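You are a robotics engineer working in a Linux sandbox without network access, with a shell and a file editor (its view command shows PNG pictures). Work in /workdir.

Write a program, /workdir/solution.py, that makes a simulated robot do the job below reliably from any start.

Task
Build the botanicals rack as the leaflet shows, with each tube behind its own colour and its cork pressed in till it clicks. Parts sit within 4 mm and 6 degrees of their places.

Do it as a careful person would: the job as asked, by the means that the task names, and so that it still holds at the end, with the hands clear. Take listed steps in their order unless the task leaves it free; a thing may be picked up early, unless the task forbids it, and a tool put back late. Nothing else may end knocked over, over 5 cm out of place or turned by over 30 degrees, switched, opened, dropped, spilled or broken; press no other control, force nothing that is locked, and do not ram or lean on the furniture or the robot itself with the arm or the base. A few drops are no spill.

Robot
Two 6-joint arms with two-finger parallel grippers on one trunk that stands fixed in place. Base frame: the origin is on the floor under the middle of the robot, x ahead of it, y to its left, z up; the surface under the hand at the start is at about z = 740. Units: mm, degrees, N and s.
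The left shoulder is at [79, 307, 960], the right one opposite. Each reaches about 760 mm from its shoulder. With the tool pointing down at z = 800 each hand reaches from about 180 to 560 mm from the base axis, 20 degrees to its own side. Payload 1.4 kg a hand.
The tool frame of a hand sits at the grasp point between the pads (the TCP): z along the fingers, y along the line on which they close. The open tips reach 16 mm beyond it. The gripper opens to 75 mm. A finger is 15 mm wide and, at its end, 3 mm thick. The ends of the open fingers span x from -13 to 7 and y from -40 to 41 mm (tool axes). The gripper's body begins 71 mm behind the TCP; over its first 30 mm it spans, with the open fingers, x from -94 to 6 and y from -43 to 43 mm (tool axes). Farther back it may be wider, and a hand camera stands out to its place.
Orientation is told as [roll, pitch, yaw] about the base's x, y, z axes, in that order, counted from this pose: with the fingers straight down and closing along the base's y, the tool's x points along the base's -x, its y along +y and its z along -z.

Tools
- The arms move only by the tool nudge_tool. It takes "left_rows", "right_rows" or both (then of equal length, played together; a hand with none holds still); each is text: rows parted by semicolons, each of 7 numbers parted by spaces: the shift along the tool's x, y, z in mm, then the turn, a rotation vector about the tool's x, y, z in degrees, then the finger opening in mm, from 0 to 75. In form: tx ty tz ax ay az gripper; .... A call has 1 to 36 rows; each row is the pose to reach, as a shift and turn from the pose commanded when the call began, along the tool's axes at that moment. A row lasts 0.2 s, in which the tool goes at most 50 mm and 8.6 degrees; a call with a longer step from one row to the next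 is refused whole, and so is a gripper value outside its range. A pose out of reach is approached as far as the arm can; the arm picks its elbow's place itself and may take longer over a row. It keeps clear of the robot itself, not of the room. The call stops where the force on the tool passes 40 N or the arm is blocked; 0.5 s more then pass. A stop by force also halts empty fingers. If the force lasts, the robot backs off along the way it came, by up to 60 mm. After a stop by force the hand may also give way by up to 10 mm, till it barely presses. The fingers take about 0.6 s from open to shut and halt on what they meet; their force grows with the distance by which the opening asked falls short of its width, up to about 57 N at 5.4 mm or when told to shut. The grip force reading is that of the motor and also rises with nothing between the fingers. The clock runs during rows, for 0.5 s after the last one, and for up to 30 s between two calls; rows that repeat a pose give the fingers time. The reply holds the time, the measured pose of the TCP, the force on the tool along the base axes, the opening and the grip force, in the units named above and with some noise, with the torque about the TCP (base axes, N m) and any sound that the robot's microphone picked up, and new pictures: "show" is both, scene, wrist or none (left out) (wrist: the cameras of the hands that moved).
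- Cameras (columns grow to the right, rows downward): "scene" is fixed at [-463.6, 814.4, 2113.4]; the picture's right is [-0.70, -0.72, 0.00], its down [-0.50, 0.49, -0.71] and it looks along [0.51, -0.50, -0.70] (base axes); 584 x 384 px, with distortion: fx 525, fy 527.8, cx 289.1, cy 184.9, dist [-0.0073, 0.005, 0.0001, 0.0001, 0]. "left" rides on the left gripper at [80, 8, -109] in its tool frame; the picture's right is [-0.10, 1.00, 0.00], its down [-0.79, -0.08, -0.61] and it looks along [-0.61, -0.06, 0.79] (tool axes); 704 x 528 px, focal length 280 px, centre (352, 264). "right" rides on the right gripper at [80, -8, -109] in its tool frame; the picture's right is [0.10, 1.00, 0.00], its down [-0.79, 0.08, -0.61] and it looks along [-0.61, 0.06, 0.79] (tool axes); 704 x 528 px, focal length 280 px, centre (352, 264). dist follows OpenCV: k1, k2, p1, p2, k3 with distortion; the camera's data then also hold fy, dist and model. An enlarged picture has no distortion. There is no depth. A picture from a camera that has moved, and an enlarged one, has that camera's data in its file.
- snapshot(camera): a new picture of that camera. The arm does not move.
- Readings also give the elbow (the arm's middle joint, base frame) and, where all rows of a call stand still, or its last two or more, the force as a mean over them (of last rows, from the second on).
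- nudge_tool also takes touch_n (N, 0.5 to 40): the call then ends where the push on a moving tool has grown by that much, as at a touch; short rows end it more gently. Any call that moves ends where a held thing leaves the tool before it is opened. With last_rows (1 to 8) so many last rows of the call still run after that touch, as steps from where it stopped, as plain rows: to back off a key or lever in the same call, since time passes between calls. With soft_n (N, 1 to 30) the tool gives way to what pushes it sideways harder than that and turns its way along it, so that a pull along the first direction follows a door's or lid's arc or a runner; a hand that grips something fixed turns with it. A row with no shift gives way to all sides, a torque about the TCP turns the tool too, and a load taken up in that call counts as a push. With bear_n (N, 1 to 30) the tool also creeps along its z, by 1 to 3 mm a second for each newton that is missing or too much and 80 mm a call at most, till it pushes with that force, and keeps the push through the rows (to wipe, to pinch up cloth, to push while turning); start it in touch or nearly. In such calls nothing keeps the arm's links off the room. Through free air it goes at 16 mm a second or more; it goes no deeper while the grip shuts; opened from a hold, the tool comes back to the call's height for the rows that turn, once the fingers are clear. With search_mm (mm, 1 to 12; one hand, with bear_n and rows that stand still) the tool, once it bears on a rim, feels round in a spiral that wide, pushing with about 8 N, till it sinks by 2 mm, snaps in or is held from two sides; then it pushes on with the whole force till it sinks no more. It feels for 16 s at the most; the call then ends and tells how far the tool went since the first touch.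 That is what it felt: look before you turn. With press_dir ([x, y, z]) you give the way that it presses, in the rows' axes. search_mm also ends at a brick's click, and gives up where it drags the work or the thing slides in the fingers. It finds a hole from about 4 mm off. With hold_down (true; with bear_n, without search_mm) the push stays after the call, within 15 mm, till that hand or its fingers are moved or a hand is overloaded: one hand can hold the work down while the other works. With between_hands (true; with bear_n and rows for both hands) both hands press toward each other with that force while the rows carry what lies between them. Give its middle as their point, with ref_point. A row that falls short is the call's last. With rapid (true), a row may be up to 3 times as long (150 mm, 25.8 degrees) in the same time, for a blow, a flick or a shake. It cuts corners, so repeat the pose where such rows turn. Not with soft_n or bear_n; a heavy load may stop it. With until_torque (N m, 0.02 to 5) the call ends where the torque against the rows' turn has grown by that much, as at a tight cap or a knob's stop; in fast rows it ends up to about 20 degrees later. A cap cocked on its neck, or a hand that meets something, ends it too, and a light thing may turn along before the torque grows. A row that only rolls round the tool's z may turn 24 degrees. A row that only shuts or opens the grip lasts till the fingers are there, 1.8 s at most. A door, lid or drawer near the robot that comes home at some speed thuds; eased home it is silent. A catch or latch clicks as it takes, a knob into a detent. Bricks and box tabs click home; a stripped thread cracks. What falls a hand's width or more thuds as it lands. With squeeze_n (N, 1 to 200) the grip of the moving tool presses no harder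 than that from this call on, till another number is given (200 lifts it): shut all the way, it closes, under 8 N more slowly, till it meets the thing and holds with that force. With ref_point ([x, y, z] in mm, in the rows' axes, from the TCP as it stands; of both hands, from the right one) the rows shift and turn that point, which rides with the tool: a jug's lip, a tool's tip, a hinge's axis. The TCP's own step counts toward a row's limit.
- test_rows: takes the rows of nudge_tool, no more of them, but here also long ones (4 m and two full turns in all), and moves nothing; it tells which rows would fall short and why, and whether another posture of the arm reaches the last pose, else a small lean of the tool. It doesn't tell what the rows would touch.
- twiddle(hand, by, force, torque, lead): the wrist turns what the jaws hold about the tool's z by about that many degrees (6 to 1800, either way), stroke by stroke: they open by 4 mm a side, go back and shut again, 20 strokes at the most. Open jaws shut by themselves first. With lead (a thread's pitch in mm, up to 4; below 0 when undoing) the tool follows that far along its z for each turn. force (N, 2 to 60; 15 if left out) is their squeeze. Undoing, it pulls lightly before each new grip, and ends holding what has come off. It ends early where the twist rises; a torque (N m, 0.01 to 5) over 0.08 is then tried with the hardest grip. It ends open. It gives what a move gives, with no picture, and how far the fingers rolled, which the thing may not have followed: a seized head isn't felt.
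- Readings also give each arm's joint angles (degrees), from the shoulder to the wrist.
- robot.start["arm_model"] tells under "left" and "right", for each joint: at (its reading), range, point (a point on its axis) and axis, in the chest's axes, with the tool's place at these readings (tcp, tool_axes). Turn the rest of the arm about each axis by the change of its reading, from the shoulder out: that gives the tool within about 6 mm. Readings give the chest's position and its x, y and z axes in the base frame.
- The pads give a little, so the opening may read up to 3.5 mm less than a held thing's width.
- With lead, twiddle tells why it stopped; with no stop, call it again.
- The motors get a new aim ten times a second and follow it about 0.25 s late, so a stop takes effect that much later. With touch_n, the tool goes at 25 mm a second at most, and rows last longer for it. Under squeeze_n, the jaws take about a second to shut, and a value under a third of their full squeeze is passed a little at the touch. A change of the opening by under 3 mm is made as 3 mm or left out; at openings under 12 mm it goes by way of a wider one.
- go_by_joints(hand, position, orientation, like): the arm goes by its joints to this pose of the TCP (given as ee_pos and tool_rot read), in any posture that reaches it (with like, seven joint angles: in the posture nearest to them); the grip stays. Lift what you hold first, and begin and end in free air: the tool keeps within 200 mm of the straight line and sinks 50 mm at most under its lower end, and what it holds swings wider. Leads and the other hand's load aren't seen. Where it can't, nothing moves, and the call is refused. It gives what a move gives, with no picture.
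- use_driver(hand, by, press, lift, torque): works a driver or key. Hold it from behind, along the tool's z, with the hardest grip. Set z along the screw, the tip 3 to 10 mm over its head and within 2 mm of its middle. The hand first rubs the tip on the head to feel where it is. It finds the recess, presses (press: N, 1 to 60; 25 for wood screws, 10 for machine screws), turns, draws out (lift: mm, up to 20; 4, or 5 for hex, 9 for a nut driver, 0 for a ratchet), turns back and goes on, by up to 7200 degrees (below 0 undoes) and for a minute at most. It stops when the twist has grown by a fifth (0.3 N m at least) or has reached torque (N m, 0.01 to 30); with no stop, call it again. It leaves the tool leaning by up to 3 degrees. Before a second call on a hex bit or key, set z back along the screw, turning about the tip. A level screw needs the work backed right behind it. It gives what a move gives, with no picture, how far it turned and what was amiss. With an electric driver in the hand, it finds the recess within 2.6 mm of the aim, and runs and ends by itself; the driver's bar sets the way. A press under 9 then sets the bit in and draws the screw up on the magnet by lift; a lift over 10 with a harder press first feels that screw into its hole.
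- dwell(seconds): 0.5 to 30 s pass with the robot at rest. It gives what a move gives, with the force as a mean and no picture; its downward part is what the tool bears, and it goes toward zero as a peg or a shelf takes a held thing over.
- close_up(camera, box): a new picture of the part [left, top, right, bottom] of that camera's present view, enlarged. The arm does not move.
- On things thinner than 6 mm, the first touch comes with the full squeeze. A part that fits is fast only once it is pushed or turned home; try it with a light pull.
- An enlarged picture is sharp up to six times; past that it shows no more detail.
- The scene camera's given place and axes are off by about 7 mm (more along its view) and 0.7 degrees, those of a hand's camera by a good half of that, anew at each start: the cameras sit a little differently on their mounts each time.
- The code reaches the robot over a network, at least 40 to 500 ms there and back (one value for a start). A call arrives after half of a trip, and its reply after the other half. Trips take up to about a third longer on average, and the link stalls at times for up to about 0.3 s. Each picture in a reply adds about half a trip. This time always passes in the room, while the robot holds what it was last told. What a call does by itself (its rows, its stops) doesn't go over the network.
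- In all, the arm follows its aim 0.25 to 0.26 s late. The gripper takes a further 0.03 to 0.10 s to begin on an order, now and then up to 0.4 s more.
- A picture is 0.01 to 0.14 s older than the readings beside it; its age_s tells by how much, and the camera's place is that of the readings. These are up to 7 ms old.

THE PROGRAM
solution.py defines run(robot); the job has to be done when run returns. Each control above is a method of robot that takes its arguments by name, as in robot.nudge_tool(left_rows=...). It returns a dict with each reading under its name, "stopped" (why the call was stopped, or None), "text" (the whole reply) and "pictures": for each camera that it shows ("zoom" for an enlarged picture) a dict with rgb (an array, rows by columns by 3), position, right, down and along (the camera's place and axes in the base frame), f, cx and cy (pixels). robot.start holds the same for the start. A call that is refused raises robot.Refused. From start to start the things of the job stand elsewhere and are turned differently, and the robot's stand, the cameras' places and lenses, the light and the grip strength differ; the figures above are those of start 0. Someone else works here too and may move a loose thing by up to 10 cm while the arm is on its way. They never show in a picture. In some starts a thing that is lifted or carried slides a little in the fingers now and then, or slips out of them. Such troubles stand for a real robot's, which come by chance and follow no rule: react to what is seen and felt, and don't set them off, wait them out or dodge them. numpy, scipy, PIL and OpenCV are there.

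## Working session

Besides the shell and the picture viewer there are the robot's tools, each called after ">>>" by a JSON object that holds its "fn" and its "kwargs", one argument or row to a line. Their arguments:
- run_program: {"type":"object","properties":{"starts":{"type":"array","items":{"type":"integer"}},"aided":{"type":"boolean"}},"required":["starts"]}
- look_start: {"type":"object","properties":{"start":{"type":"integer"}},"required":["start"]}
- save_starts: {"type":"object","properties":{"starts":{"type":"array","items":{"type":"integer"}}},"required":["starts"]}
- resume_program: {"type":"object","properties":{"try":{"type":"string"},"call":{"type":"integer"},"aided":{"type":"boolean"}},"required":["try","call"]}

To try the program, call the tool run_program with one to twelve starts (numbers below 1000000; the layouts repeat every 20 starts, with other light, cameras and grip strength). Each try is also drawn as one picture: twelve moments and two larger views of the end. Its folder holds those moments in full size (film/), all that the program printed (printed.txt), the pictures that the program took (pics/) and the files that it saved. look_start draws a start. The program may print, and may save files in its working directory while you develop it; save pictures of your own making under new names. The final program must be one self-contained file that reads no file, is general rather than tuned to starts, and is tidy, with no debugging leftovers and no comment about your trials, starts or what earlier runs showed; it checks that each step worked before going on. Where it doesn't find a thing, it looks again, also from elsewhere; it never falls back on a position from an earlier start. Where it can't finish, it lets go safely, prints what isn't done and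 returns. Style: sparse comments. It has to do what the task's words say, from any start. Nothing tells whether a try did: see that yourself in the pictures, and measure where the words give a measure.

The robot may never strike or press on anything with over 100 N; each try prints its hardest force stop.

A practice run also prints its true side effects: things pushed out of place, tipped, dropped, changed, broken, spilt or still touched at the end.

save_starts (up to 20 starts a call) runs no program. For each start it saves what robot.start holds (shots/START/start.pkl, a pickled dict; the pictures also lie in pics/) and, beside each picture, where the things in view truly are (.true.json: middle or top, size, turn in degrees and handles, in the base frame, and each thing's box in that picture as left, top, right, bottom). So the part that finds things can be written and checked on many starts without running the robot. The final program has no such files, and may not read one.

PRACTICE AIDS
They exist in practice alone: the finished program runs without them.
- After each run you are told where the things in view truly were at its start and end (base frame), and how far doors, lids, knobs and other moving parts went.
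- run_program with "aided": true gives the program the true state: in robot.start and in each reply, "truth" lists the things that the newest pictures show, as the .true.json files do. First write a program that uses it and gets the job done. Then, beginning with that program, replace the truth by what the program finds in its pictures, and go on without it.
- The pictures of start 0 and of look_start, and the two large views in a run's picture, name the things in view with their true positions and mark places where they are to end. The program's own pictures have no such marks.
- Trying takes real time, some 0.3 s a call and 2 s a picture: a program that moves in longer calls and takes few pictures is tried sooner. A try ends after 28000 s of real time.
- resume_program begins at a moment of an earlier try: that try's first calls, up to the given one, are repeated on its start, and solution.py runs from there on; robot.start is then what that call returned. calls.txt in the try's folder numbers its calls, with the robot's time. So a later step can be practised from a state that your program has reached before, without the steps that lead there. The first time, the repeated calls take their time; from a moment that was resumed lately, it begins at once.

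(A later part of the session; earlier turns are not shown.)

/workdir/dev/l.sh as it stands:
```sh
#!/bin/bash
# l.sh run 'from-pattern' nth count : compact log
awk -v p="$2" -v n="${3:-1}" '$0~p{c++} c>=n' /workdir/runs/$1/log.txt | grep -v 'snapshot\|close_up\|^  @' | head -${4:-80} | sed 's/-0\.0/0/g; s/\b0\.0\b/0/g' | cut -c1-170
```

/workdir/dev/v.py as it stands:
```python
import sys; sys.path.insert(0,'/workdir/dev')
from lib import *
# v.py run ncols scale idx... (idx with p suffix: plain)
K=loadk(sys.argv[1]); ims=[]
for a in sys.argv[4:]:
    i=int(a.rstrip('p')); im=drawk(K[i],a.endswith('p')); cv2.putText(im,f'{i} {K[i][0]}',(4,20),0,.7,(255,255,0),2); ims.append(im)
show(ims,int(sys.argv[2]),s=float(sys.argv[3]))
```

View /workdir/runs/015_start1/film.png

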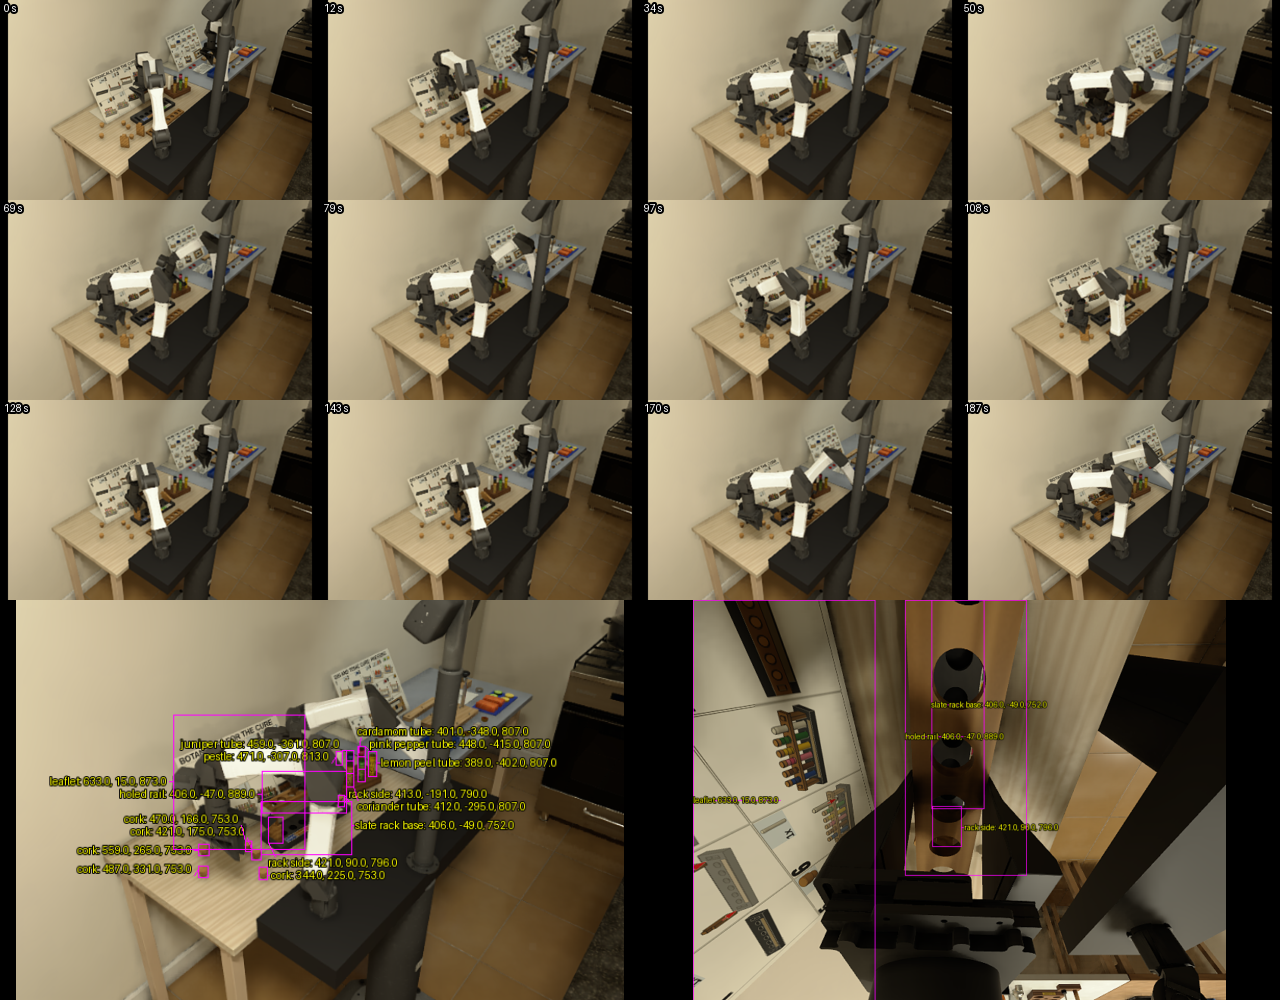

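```bash
cd /workdir; dev/l.sh 015_start1 'PLAN side' 1 17 | grep '^ #'; dev/l.sh 015_start3 'PLAN cork' 1 200 | awk '/at 9/{p=1} p' | head -62 | cut -c1-260 | awk '/creep|press/{printf "%s\n",$0;next} {printf "%s ",$0}'; grep -i 'sound\|click' runs/015_start3/log.txt | head; python3 dev/v.py 015_start1 3 0.85 2 3p 3 4 5 6
```

```text
 #28 r 11 [-37.2 270.9 105.8 -4.4 -17.8 -11.3 36.0]  -> [313.8 180.6 888.8] F [-0.7 -1.7 0.1] w 36.00  
 #30 r 3 [7.9 -1.5 19.7 0 0 0 36.0]  -> [311.4 178.6 862.7] F [1.3 2.7 0] w 36.00  
 #31 r 1 [-3.5 1.8 -4.0 0 0 0 36.0]  -> [313.4 182.0 875.4] F [-1.5 -3.5 -0.1] w 36.00  
 #32 r 2 [3.4 -1.7 6.9 0.5 0.4 -0.8 36.0]  -> [312.2 180.7 867.1] F [-0.8 -1.6 0.1] w 36.00  
 #33 r 5 [15.3 -0.3 40.7 -0.3 -0.1 0 36.0] {'touch_n': 20} -> [312.3 181.7 822.8] F [0.6 -0.2 -0.4] w 36.00  
 #36 r 1 [0 -2.1 6.2 0.2 -0.1 1.6 36.0]  -> [313.3 179.4 813.9] F [-2.4 -4.7 -0.5] w 36.00  
 #37 r 1 [-2.7 0.6 -2.6 -0.2 -0.3 0.7 36.0]  -> [314.7 179.5 816.1] F [2.6 5.9 -0.5] w 36.00  
 #38 r 1 [-0.6 0.7 -1.1 0 0 0 36.0]  -> [315.9 182.1 820.3] F [-1.4 -0.9 -0.7] w 36.00  
 #39 r 1 [4.0 -0.5 1.6 -0.1 0 -0.2 36.0]  -> [312.3 178.7 812.5] F [2.1 6.3 -0.8] w 36.00  
 #40 r 2 [0 0 0 0 0 0 0]  -> [312.9 178.2 812.5] F [0.6 2.7 0] w 13.00  
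 #41 r 7 [-15.5 0.3 -37.0 0 0 0.1 0]  -> [315.4 179.4 857.1] F [-1.5 -2.1 -1.0] w 13.00  
  at 9 [0.3 0.1 0 0.4 -0.9 18.6]  #461 r 1 [-0.4 0.5 2.6 0 0 0 0]  -> [423.7 -222.4 913.3] F [2.3 -0.1 1.0] w 25.70      creep [-0.1 0.9 16.2] 2.09 
 #462 r 1 [1.4 0.2 2.2 0 0 0 0]  -> [423.1 -222.6 910.4] F [2.3 1.3 0.5] w 25.70      creep [0 0.3 13.3] 1.11 
 #463 r 1 [0.8 0.2 2.3 0 0 0 0]  -> [422.7 -222.7 908.3] F [0.8 0 0.3] w 25.70      creep [0 -0.1 11.2] 1.52 
 #464 r 1 [0.4 0.2 2.4 0 0 0 0]  -> [422.5 -222.6 905.8] F [0.3 -0.3 -0.1] w 25.70      creep [0 -0.2 8.7] 1.50 
 #465 r 1 [0.3 0.2 2.5 0 0 0 0]  -> [422.7 -222.3 903.6] F [0.5 0 0.7] w 25.70      creep [-0.2 0 6.5] 1.80 
 #466 r 1 [0.5 0.1 2.4 0 0 0 0]  -> [422.7 -222.2 901.0] F [-0.7 -0.7 -0.1] w 25.70      creep [-0.3 0.1 3.9] 1.40 
 #467 r 1 [0.6 0 2.4 0 0 0 0]  -> [423.1 -222.0 899.1] F [0.4 -0.4 0.3] w 25.70      creep [-0.4 0.6 2.0] 2.01 
 #468 r 1 [0.8 0 2.4 0 0 0 0]  -> [422.7 -222.4 895.7] F [0.6 0.1 0.1] w 25.70      creep [-0.3 0.1 -1.4] 0.61 
 #469 r 1 [0.6 0 2.4 0 0 0 0]  -> [423.2 -222.2 894.3] F [0.8 -0.4 2.6] w 25.70      creep [-0.4 0.6 -2.8] 1.71 
 #470 r 1 [0.8 0 2.3 0 0 0 0]  -> [423.6 -222.2 894.2] F [0.4 -1.5 3.4] w 25.70      creep [-0.4 1.1 -2.9] 4.11 
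 #471 r 1 [1.1 0 2.3 0 0 0 0]  -> [423.6 -221.8 894.0] F [0.8 -0.1 5.3] w 25.70      creep [-0.5 1.2 -3.1] 6.41 
 #472 r 1 [1.1 0 2.3 0 0 0 0]  -> [423.8 -221.9 893.8] F [0.4 -0.6 7.0] w 25.70      creep [-0.5 1.5 -3.3] 8.70 
 #473 r 1 [0.6 0.2 2.9 0 0 0 0]  -> [424.4 -222.0 893.7] F [1.7 1.6 8.3] w 25.70      press [1.4 0.2 0 -0.6 2.2 -1.4] 2.87
 #474 r 1 [1.1 0.2 2.8 0 0.2 0 0]  -> [424.4 -221.9 893.5] F [0.5 1.3 9.4] w 25.70      press [1.8 0.2 0 -0.6 2.4 -1.6] 5.63
 #475 r 1 [1.2 0.2 2.8 0 0.6 0 0]  -> [424.4 -221.6 893.1] F [-0.2 0.4 10.9] w 25.70      press [1.8 0.2 0 -0.6 2.4 -2.0] 8.23
 #476 r 1 [1.2 0.2 2.8 0 0.6 0 0]  -> [424.6 -222.7 893.2] F [0.4 -0.1 9.6] w 25.70      press [1.8 0.3 0.1 -0.9 2.4 -1.9] 11.35
 #477 r 1 [1.1 -0.1 2.9 0.1 0.6 0.1 0]  -> [424.2 -221.6 892.6] F [-1.5 -1.1 12.0] w 25.70      press [1.6 0.1 -0.3 -0.5 2.2 -2.5] 13.74
 #478 r 1 [0.9 0.2 2.9 -0.2 0.4 -0.3 0]  -> [424.9 -222.4 892.4] F [-1.0 0.4 12.2] w 25.70      press [1.4 0.2 0.1 -0.9 2.5 -2.7] 16.57
 #479 r 1 [1.4 -0.1 2.8 0 0.2 0.1 0]  -> [425.0 -221.9 892.0] F [-1.7 -0.1 14.7] w 25.70      press [1.4 0.2 0 -0.9 2.7 -3.1] 19.17
 #480 r 1 [1.6 -0.1 2.8 0 0.2 0 0]  -> [425.3 -221.6 891.5] F [-2.3 -1.5 15.3] w 25.70      press [1.5 0.1 0 -0.6 3.2 -3.6] 21.64
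 #481 r 1 [2.0 0.2 2.7 -0.1 0.3 0 0]  -> [425.7 -222.8 891.5] F [-4.1 -1.0 16.6] w 25.70      press [1.8 0.2 0 -0.6 3.5 -3.6] 24.62
 #482 r 1 [2.1 0.3 2.7 0 0.6 0 0]  -> [425.9 -222.2 891.3] F [-2.9 0.1 16.3] w 25.70      press [1.7 0.2 0 -0.6 3.7 -3.8] 27.43
 #483 r 1 [2.4 0.3 2.7 0 0.5 0 0]  -> [422.5 -221.9 890.6] F [-1.8 -0.1 19.5] w 25.70  heard: snap    press [1.3 0.2 0 -0.5 0.3 -4.5] 29.81
 #484 r 1 [-0.9 0.1 3.1 0 0.1 0 0]  -> [422.6 -222.2 890.4] F [-1.8 -1.8 19.7] w 25.70      press [1.3 0.2 -0.1 -0.5 0.3 -4.7] 32.61
 #485 r 1 [-0.9 0.1 3.1 0 0.1 -0.1 0]  -> [424.1 -222.1 889.9] F [-3.2 -1.3 23.1] w 25.70      press [0.8 0.1 0 -0.6 1.6 -5.2] 35.15
 #486 r 1 [0.6 0.1 2.9 0 -0.4 0 0]  -> [424.1 -221.9 889.9] F [-1.7 -1.3 24.7] w 25.70      press [0.9 0.1 -0.1 -0.6 1.7 -5.2] 38.14
 #487 r 1 [0.7 0.1 2.9 0 -0.3 0 0]  -> [423.4 -221.5 889.9] F [-1.7 -0.4 25.6] w 25.70      press [1.4 0.2 0.1 -0.8 1.3 -5.2] 41.09
 #488 r 1 [0.1 -0.1 3.0 0 0.2 0.1 0]  -> [423.4 -222.1 889.5] F [-2.4 -0.1 27.0] w 25.70      press [1.4 0.2 0.1 -0.8 1.2 -5.6] 43.69
 #489 r 1 [0 -0.1 3.0 0 0.2 0.1 0]  -> [423.7 -222.1 889.0] F [-2.7 -1.0 27.5] w 25.70      press [1.4 0.2 0.1 -0.8 1.5 -6.1] 46.19
 #490 r 1 [0.2 -0.1 3.0 0 0.2 0.1 0]  -> [423.7 -222.0 887.0] F [-3.3 0 28.0] w 25.70      press [1.1 0.1 0.1 -0.7 1.4 -8.1] 47.23
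 #491 r 1 [0.2 -0.1 3.0 0 -0.1 0.1 0]  -> [423.8 -222.7 885.6] F [-3.8 -0.8 30.0] w 25.70   CLICK False
CLICK False
CLICK False
CLICK False
CLICK False
```

View /tmp/m.png

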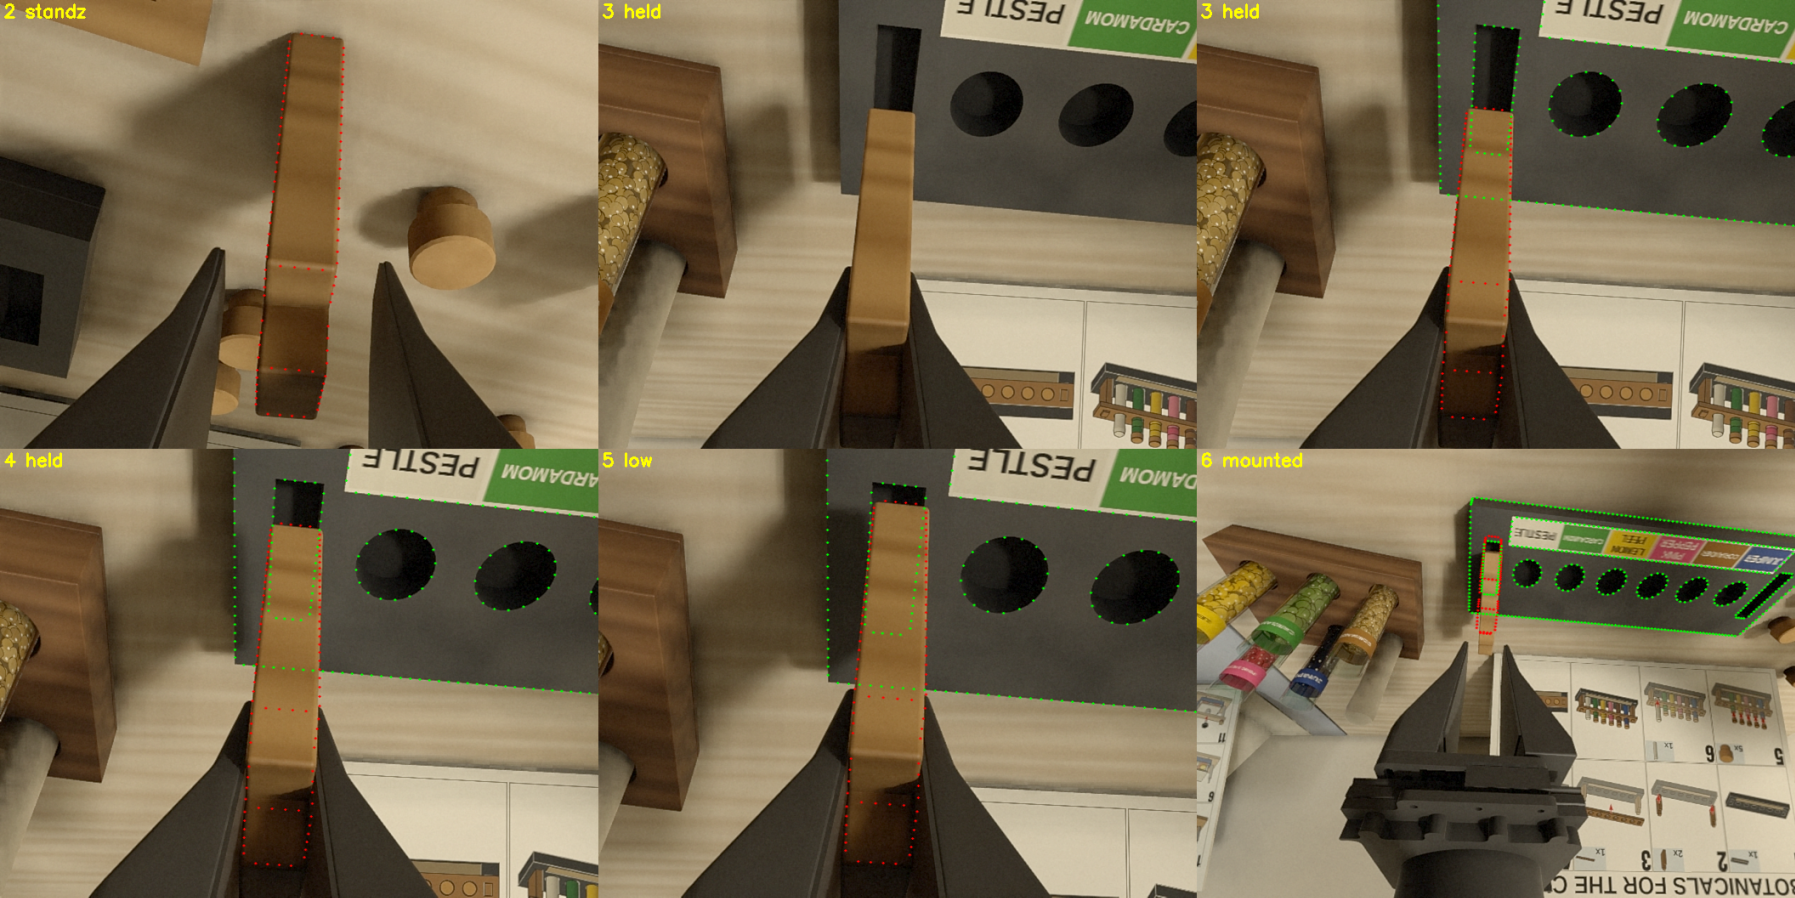

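```bash
cd /workdir; grep -n 'heard' runs/015_start3/log.txt | cut -c1-150; for k in 3 4; do dev/l.sh 015_start3 'PLAN cork' $k 200 | awk '/at 9/{p=1} p; /mounted cork/{exit}' | cut -c1-260 | awk '/creep|press/{printf "%s\n",$0;next} {printf "%s ",$0}' | sed 's/w 25.[0-9]*//; s/  */ /g' | awk -v k=$k 'k==3 || NR%2==0' | cut -c1-330; echo; echo; done
```

```text
1063: #483 r 1 [2.4 0.3 2.7 0.0 0.5 -0.0 0.0]  -> [422.5 -221.9 890.6] F [-1.8 -0.1 19.5] w 25.70  heard: snap
1195: #545 r 1 [1.8 -1.4 2.8 -0.1 0.3 0.4 0.0]  -> [425.2 -180.4 890.5] F [-0.8 0.0 13.0] w 25.70  heard: snap
1507: #693 l 1 [2.6 0.7 2.3 0.0 0.7 0.0 0.0]  -> [418.9 -99.5 893.1] F [-3.6 3.5 16.0] w 25.70  heard: snap
1636: #752 l 1 [2.8 0.2 2.4 0.1 0.4 -0.1 0.0]  -> [420.5 -59.2 893.1] F [0.5 -0.5 16.7] w 25.70  heard: snap
 at 9 [0.3 0.4 -0.2 0.2 -0.4 19.5] #592 l 1 [1.0 0.3 2.3 0 0 0 0] -> [419.7 -142.9 914.6] F [0.7 1.0 0.5] creep [0.3 0.3 16.4] 1.42 
 #593 l 1 [1.6 0.4 1.9 0 0 0 0] -> [419.2 -142.7 910.7] F [3.4 -4.1 0] creep [0.1 -0.2 12.5] 0.03 
 #594 l 1 [1.2 0.2 2.2 0 0 0 0] -> [420.2 -143.2 909.3] F [-1.1 2.6 0.5] creep [0.1 1.0 11.2] 1.15 
 #595 l 1 [2.2 0.2 1.6 0 0 0 0] -> [421.0 -144.8 909.3] F [1.7 -1.8 2.3] creep [0.6 3.1 11.2] 3.73 
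 #596 l 1 [4.0 0.9 0.4 0 0 0 0] -> [420.6 -143.8 909.1] F [2.1 -1.3 2.6] creep [0.3 2.4 11.1] 6.14 
 #597 l 1 [3.4 0.5 0.8 0 0 0 0] -> [420.8 -143.4 908.7] F [1.0 -1.9 2.9] creep [0 2.5 10.9] 8.35 
 #599 l 1 [2.5 1.1 -1.6 0 0 0 0] -> [419.4 -140.9 908.8] F [1.9 -2.5 3.3] creep [-0.5 -0.2 11.0] 8.51 1
 #600 l 1 [0.9 -3.7 -0.4 0.1 0 0.2 0] -> [417.3 -141.9 908.7] F [1.8 -0.7 2.0] creep [-0.4 -0.7 10.9] 8.42 2
 #601 l 1 [-1.3 -2.2 0.9 0 0 0 0] -> [413.9 -139.8 904.8] F [-0.2 1.8 -0.7] creep [0.9 -5.1 6.8] 0.00 3
CAUGHT cork 3 10.86 [0.9 -5.1 6.8] #602 l 1 [1.4 0.1 2.1 0 0 0 0] -> [413.7 -139.2 901.2] F [-3.3 3.7 0.2] creep [0.9 -5.8 3.2] 0.00 
 #603 l 1 [1.1 0.1 2.3 0 0 0 0] -> [413.4 -139.1 898.9] F [-0.6 -0.5 1.2] creep [0.9 -6.0 0.9] 0.20 
 #604 l 1 [1.0 0.1 2.3 0 0 0 0] -> [413.9 -139.9 898.6] F [0 0.3 0.8] creep [0.8 -4.9 0.6] 2.43 
 #605 l 1 [1.4 0 2.1 0 0 0 0] -> [414.9 -141.2 898.4] F [0.3 -0.1 2.2] creep [0.8 -3.1 0.5] 4.78 
 #606 l 1 [2.2 0.1 1.6 0 0 0 0] -> [416.3 -142.8 899.6] F [2.8 -3.9 4.7] creep [1.0 -0.6 1.8] 8.57 
 #607 l 1 [1.6 0.2 2.5 0 0 0 0] -> [416.9 -143.7 898.6] F [1.9 -1.1 4.3] press [2.7 0.1 -0.3 0.8 0.7 2.8] 1.96
 #608 l 1 [2.5 0.1 2.0 0 0.3 0 0] -> [416.5 -143.5 898.6] F [1.1 0.7 4.5] press [2.8 0.1 -0.3 1.0 0.3 2.8] 4.97
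 #609 l 1 [2.1 0.2 2.2 0 0.4 0 0] -> [416.4 -143.8 897.8] F [-1.3 3.3 4.5] press [2.8 0.1 -0.3 1.2 0.5 2.0] 7.16
 #610 l 1 [2.2 0.5 2.1 0 0.4 0 0] -> [416.7 -143.4 897.8] F [-1.1 0.7 3.3] press [2.8 0 -0.3 1.5 0.4 2.0] 10.16
 #611 l 1 [2.1 0.7 2.2 -0.1 0.4 0 0] -> [417.5 -142.8 897.6] F [-0.7 1.1 6.9] press [2.8 0 -0.4 1.6 0.4 1.8] 12.96
 #612 l 1 [2.1 0.8 2.2 -0.1 0.4 -0.1 0] -> [417.3 -143.3 897.5] F [-2.4 2.8 6.2] press [2.7 0.2 -0.3 1.0 0.6 1.7] 15.87
 #613 l 1 [2.4 0.3 2.1 0.1 0.3 -0.1 0] -> [418.1 -143.8 897.3] F [-3.2 3.0 5.1] press [2.7 0 -0.3 1.5 1.5 1.5] 18.62
 #614 l 1 [3.1 0.7 1.7 -0.1 0.3 0 0] -> [417.4 -145.4 897.0] F [-1.8 2.9 6.9] press [3.2 0.1 -0.3 1.4 2.6 1.3] 21.29
 #615 l 2 [3.7 2.9 1.3 -0.1 0.8 -0.2 0] -> [419.3 -143.7 897.0] F [-0.1 -0.3 7.9] press [3.1 0.1 -0.4 1.1 2.4 1.3] 24.30
 #616 l 1 [3.7 0.4 1.5 -0.1 0.7 -0.1 0] -> [419.8 -143.2 896.8] F [0 -0.2 7.8] press [3.1 0 -0.2 0.4 2.3 1.1] 27.10
 #617 l 2 [3.8 -2.5 1.6 0 0.7 0.3 0] -> [418.3 -144.3 896.8] F [0.6 -0.6 8.9] press [3.2 0.1 -0.2 0.2 2.3 1.1] 30.11
 #618 l 1 [3.6 -0.7 1.6 0 0.8 0.1 0] -> [417.7 -143.9 896.4] F [-3.4 2.8 8.4] press [2.7 0 -0.3 0.4 1.4 0.6] 32.74
 #619 l 1 [2.9 -0.5 2.0 -0.1 0.3 0 0] -> [417.0 -144.6 896.0] F [-2.7 3.2 9.7] press [2.9 0.1 -0.3 1.2 1.6 0.2] 35.33
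 #620 l 1 [2.9 0.5 1.9 0 0.5 0 0] -> [417.4 -144.4 896.1] F [-0.7 0.5 9.9] press [3.0 0.2 -0.3 1.0 1.7 0.4] 38.43
 #621 l 1 [3.0 0.3 1.9 0.1 0.6 -0.1 0] -> [417.7 -144.3 895.8] F [-0.7 1.7 11.1] press [3.1 0.1 -0.3 1.2 1.9 0.1] 41.12
 #622 l 1 [3.1 0.6 1.9 0 0.7 -0.1 0] -> [417.5 -144.2 895.5] F [-1.4 1.9 10.9] press [2.8 0.2 -0.4 1.0 1.5 -0.3] 43.84
 #623 l 1 [2.9 0.4 2.0 0 0.4 -0.1 0] -> [418.0 -144.2 895.5] F [-1.0 0.1 14.2] press [3.0 0.1 -0.4 1.3 1.9 -0.3] 46.82
 #624 l 1 [3.1 0.6 1.9 0 0.6 -0.1 0] -> [417.2 -144.3 895.3] F [-1.3 1.3 12.0] press [2.9 0.2 -0.2 0.8 1.5 -0.5] 49.64
 #625 l 1 [2.7 0.2 2.1 0.1 0.5 0 0] -> [418.2 -143.6 894.8] F [-1.7 1.3 11.8] press [2.7 0 -0.3 1.5 1.5 -1.0] 52.13
 #626 l 1 [2.8 0.8 2.1 -0.1 0.3 0 0] -> [418.0 -143.6 894.8] F [-0.5 1.2 13.9] press [2.9 0.1 -0.2 1.1 1.4 -1.0] 55.14
 #627 l 1 [2.7 0.4 2.2 0 0.5 0.1 0] -> [418.2 -143.6 894.5] F [-1.7 2.0 14.7] press [2.9 0 -0.3 1.4 1.6 -1.3] 57.82
 #628 l 1 [2.7 0.8 2.1 -0.1 0.5 0 0] -> [418.4 -143.4 894.3] F [-0.7 1.8 15.5] press [3.0 0 -0.3 1.5 1.6 -1.5] 60.62
 #629 l 1 [2.7 0.8 2.2 -0.1 0.6 0 0] -> [418.4 -143.2 894.1] F [-1.8 1.8 16.5] press [3.0 0.2 -0.3 0.9 1.4 -1.6] 63.44
 #630 l 1 [2.5 0.2 2.3 0.1 0.6 -0.1 0] -> [418.7 -142.8 893.7] F [-2.9 3.5 14.7] press [3.0 0 -0.4 0.9 1.3 -2.0] 66.04
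 #631 l 1 [2.4 0.2 2.3 -0.1 0.6 -0.1 0] -> [419.4 -143.3 893.7] F [-2.4 3.5 15.1] press [2.6 -0.1 -0.3 0.7 1.9 -2.1] 69.02
 #632 l 9 [-23.8 -2.8 -65.1 0 0 0 0] -> [408.2 -129.0 898.9] F [-0.8 0 4.0] CLICK False #633 l 2 [-2.7 -0.1 -6.1 0 0 0 0] -> [407.3 -126.8 900.7] F [-1.3 1.2 -2.7] w 25.70 #634 l 2 [0 0 0 0 0 0 35.0] -> [390.7 -107.6 887.9] F [-3.3 4.3 -1.4] w 34.60 OPEN cork [-11.2 -0.5 0.2 0.7 -50.8 -8.9] #635 l 6 [-16.3 -1.7 -44.4 0 0 0 35.0]


 #665 l 1 [1.2 0.2 2.2 0 0 0 0] -> [419.7 -99.8 912.9] F [3.6 -4.5 1.4] creep [-0.2 1.0 11.9] 2.08 
 #667 l 1 [0.9 -0.1 2.4 0 0 0 0] -> [418.6 -99.3 904.1] F [0.3 0.2 1.1] creep [-0.3 -0.2 3.1] 0.01 
 #669 l 1 [1.1 -0.1 2.2 0 0 0 0] -> [417.9 -99.4 899.7] F [0.5 -0.5 0.9] creep [-0.3 -0.6 -1.3] 0.62 
 #671 l 1 [1.5 -0.1 2.0 0 0 0 0] -> [420.2 -102.2 898.8] F [0.9 -0.7 2.2] creep [-0.6 3.4 -2.2] 4.74 
 #673 l 1 [1.4 0.1 2.7 0 0 0 0] -> [419.6 -103.4 898.2] F [-1.4 1.7 2.7] press [1.7 0.3 0.2 -0.2 4.4 -0.7] 1.83
 #675 l 1 [1.5 0.4 2.6 0 0.4 0 0] -> [419.9 -100.3 897.8] F [-0.6 1.6 2.8] press [1.5 0.3 0.4 -0.4 2.2 -1.1] 7.51
 #677 l 1 [2.3 0.1 2.2 0 0.3 0 0] -> [422.3 -101.9 897.7] F [-0.7 -0.4 5.3] press [1.9 0.3 0.3 -1.2 5.1 -1.2] 13.32
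 #679 l 1 [3.2 -0.4 1.8 0 0.7 0 0] -> [421.2 -101.4 897.3] F [-1.9 1.6 4.6] press [1.7 0.2 0.2 -0.8 3.9 -1.6] 18.95
 #681 l 1 [2.6 -0.7 2.1 0.1 0.4 0.1 0] -> [421.5 -101.7 897.1] F [0.4 -1.2 7.7] press [1.8 0.3 0.3 -1.2 4.4 -1.8] 24.74
 #683 l 1 [2.8 -0.3 2.1 0.1 0.7 0.1 0] -> [421.6 -101.8 895.9] F [-3.9 4.0 7.3] press [1.5 0.2 0 -0.7 4.4 -3.0] 29.55
 #685 l 2 [3.2 2.4 1.9 0 0.6 -0.5 0] -> [421.8 -101.5 895.5] F [-3.9 3.9 7.1] press [1.9 0.3 0.3 -1.1 4.5 -3.3] 35.14
 #687 l 1 [2.8 -0.4 2.2 0.1 0.5 0.2 0] -> [421.6 -102.0 895.3] F [-1.8 1.2 11.1] press [1.9 0.2 0.2 -0.8 4.8 -3.6] 40.92
 #689 l 1 [2.6 -1.7 2.3 -0.2 0.5 0.2 0] -> [420.3 -103.1 895.2] F [-2.1 -0.3 12.7] press [2.0 0.2 0.2 -0.9 4.8 -3.6] 46.82
 #691 l 1 [2.9 0.2 2.2 -0.1 0.4 0 0] -> [419.4 -104.1 894.8] F [-0.1 0.7 14.9] press [1.8 0.3 0.1 0.4 4.9 -4.1] 52.42
 #693 l 1 [2.6 0.7 2.3 0 0.7 0 0] -> [418.9 -99.5 893.1] F [-3.6 3.5 16.0] heard: snap press [0.8 0 0.3 0 0.6 -5.8] 56.86
 #695 l 1 [-0.7 0.2 3.3 0 -0.4 0.1 0] -> [418.7 -99.6 892.9] F [-2.6 1.3 18.2] press [1.2 0.1 0.4 -0.4 0.7 -6.0] 62.66
 #697 l 1 [0 0.1 3.1 0 -0.2 0.2 0] -> [419.5 -100.8 892.4] F [-4.1 4.0 18.5] press [1.1 0.1 0.4 -0.5 2.1 -6.5] 68.12
```

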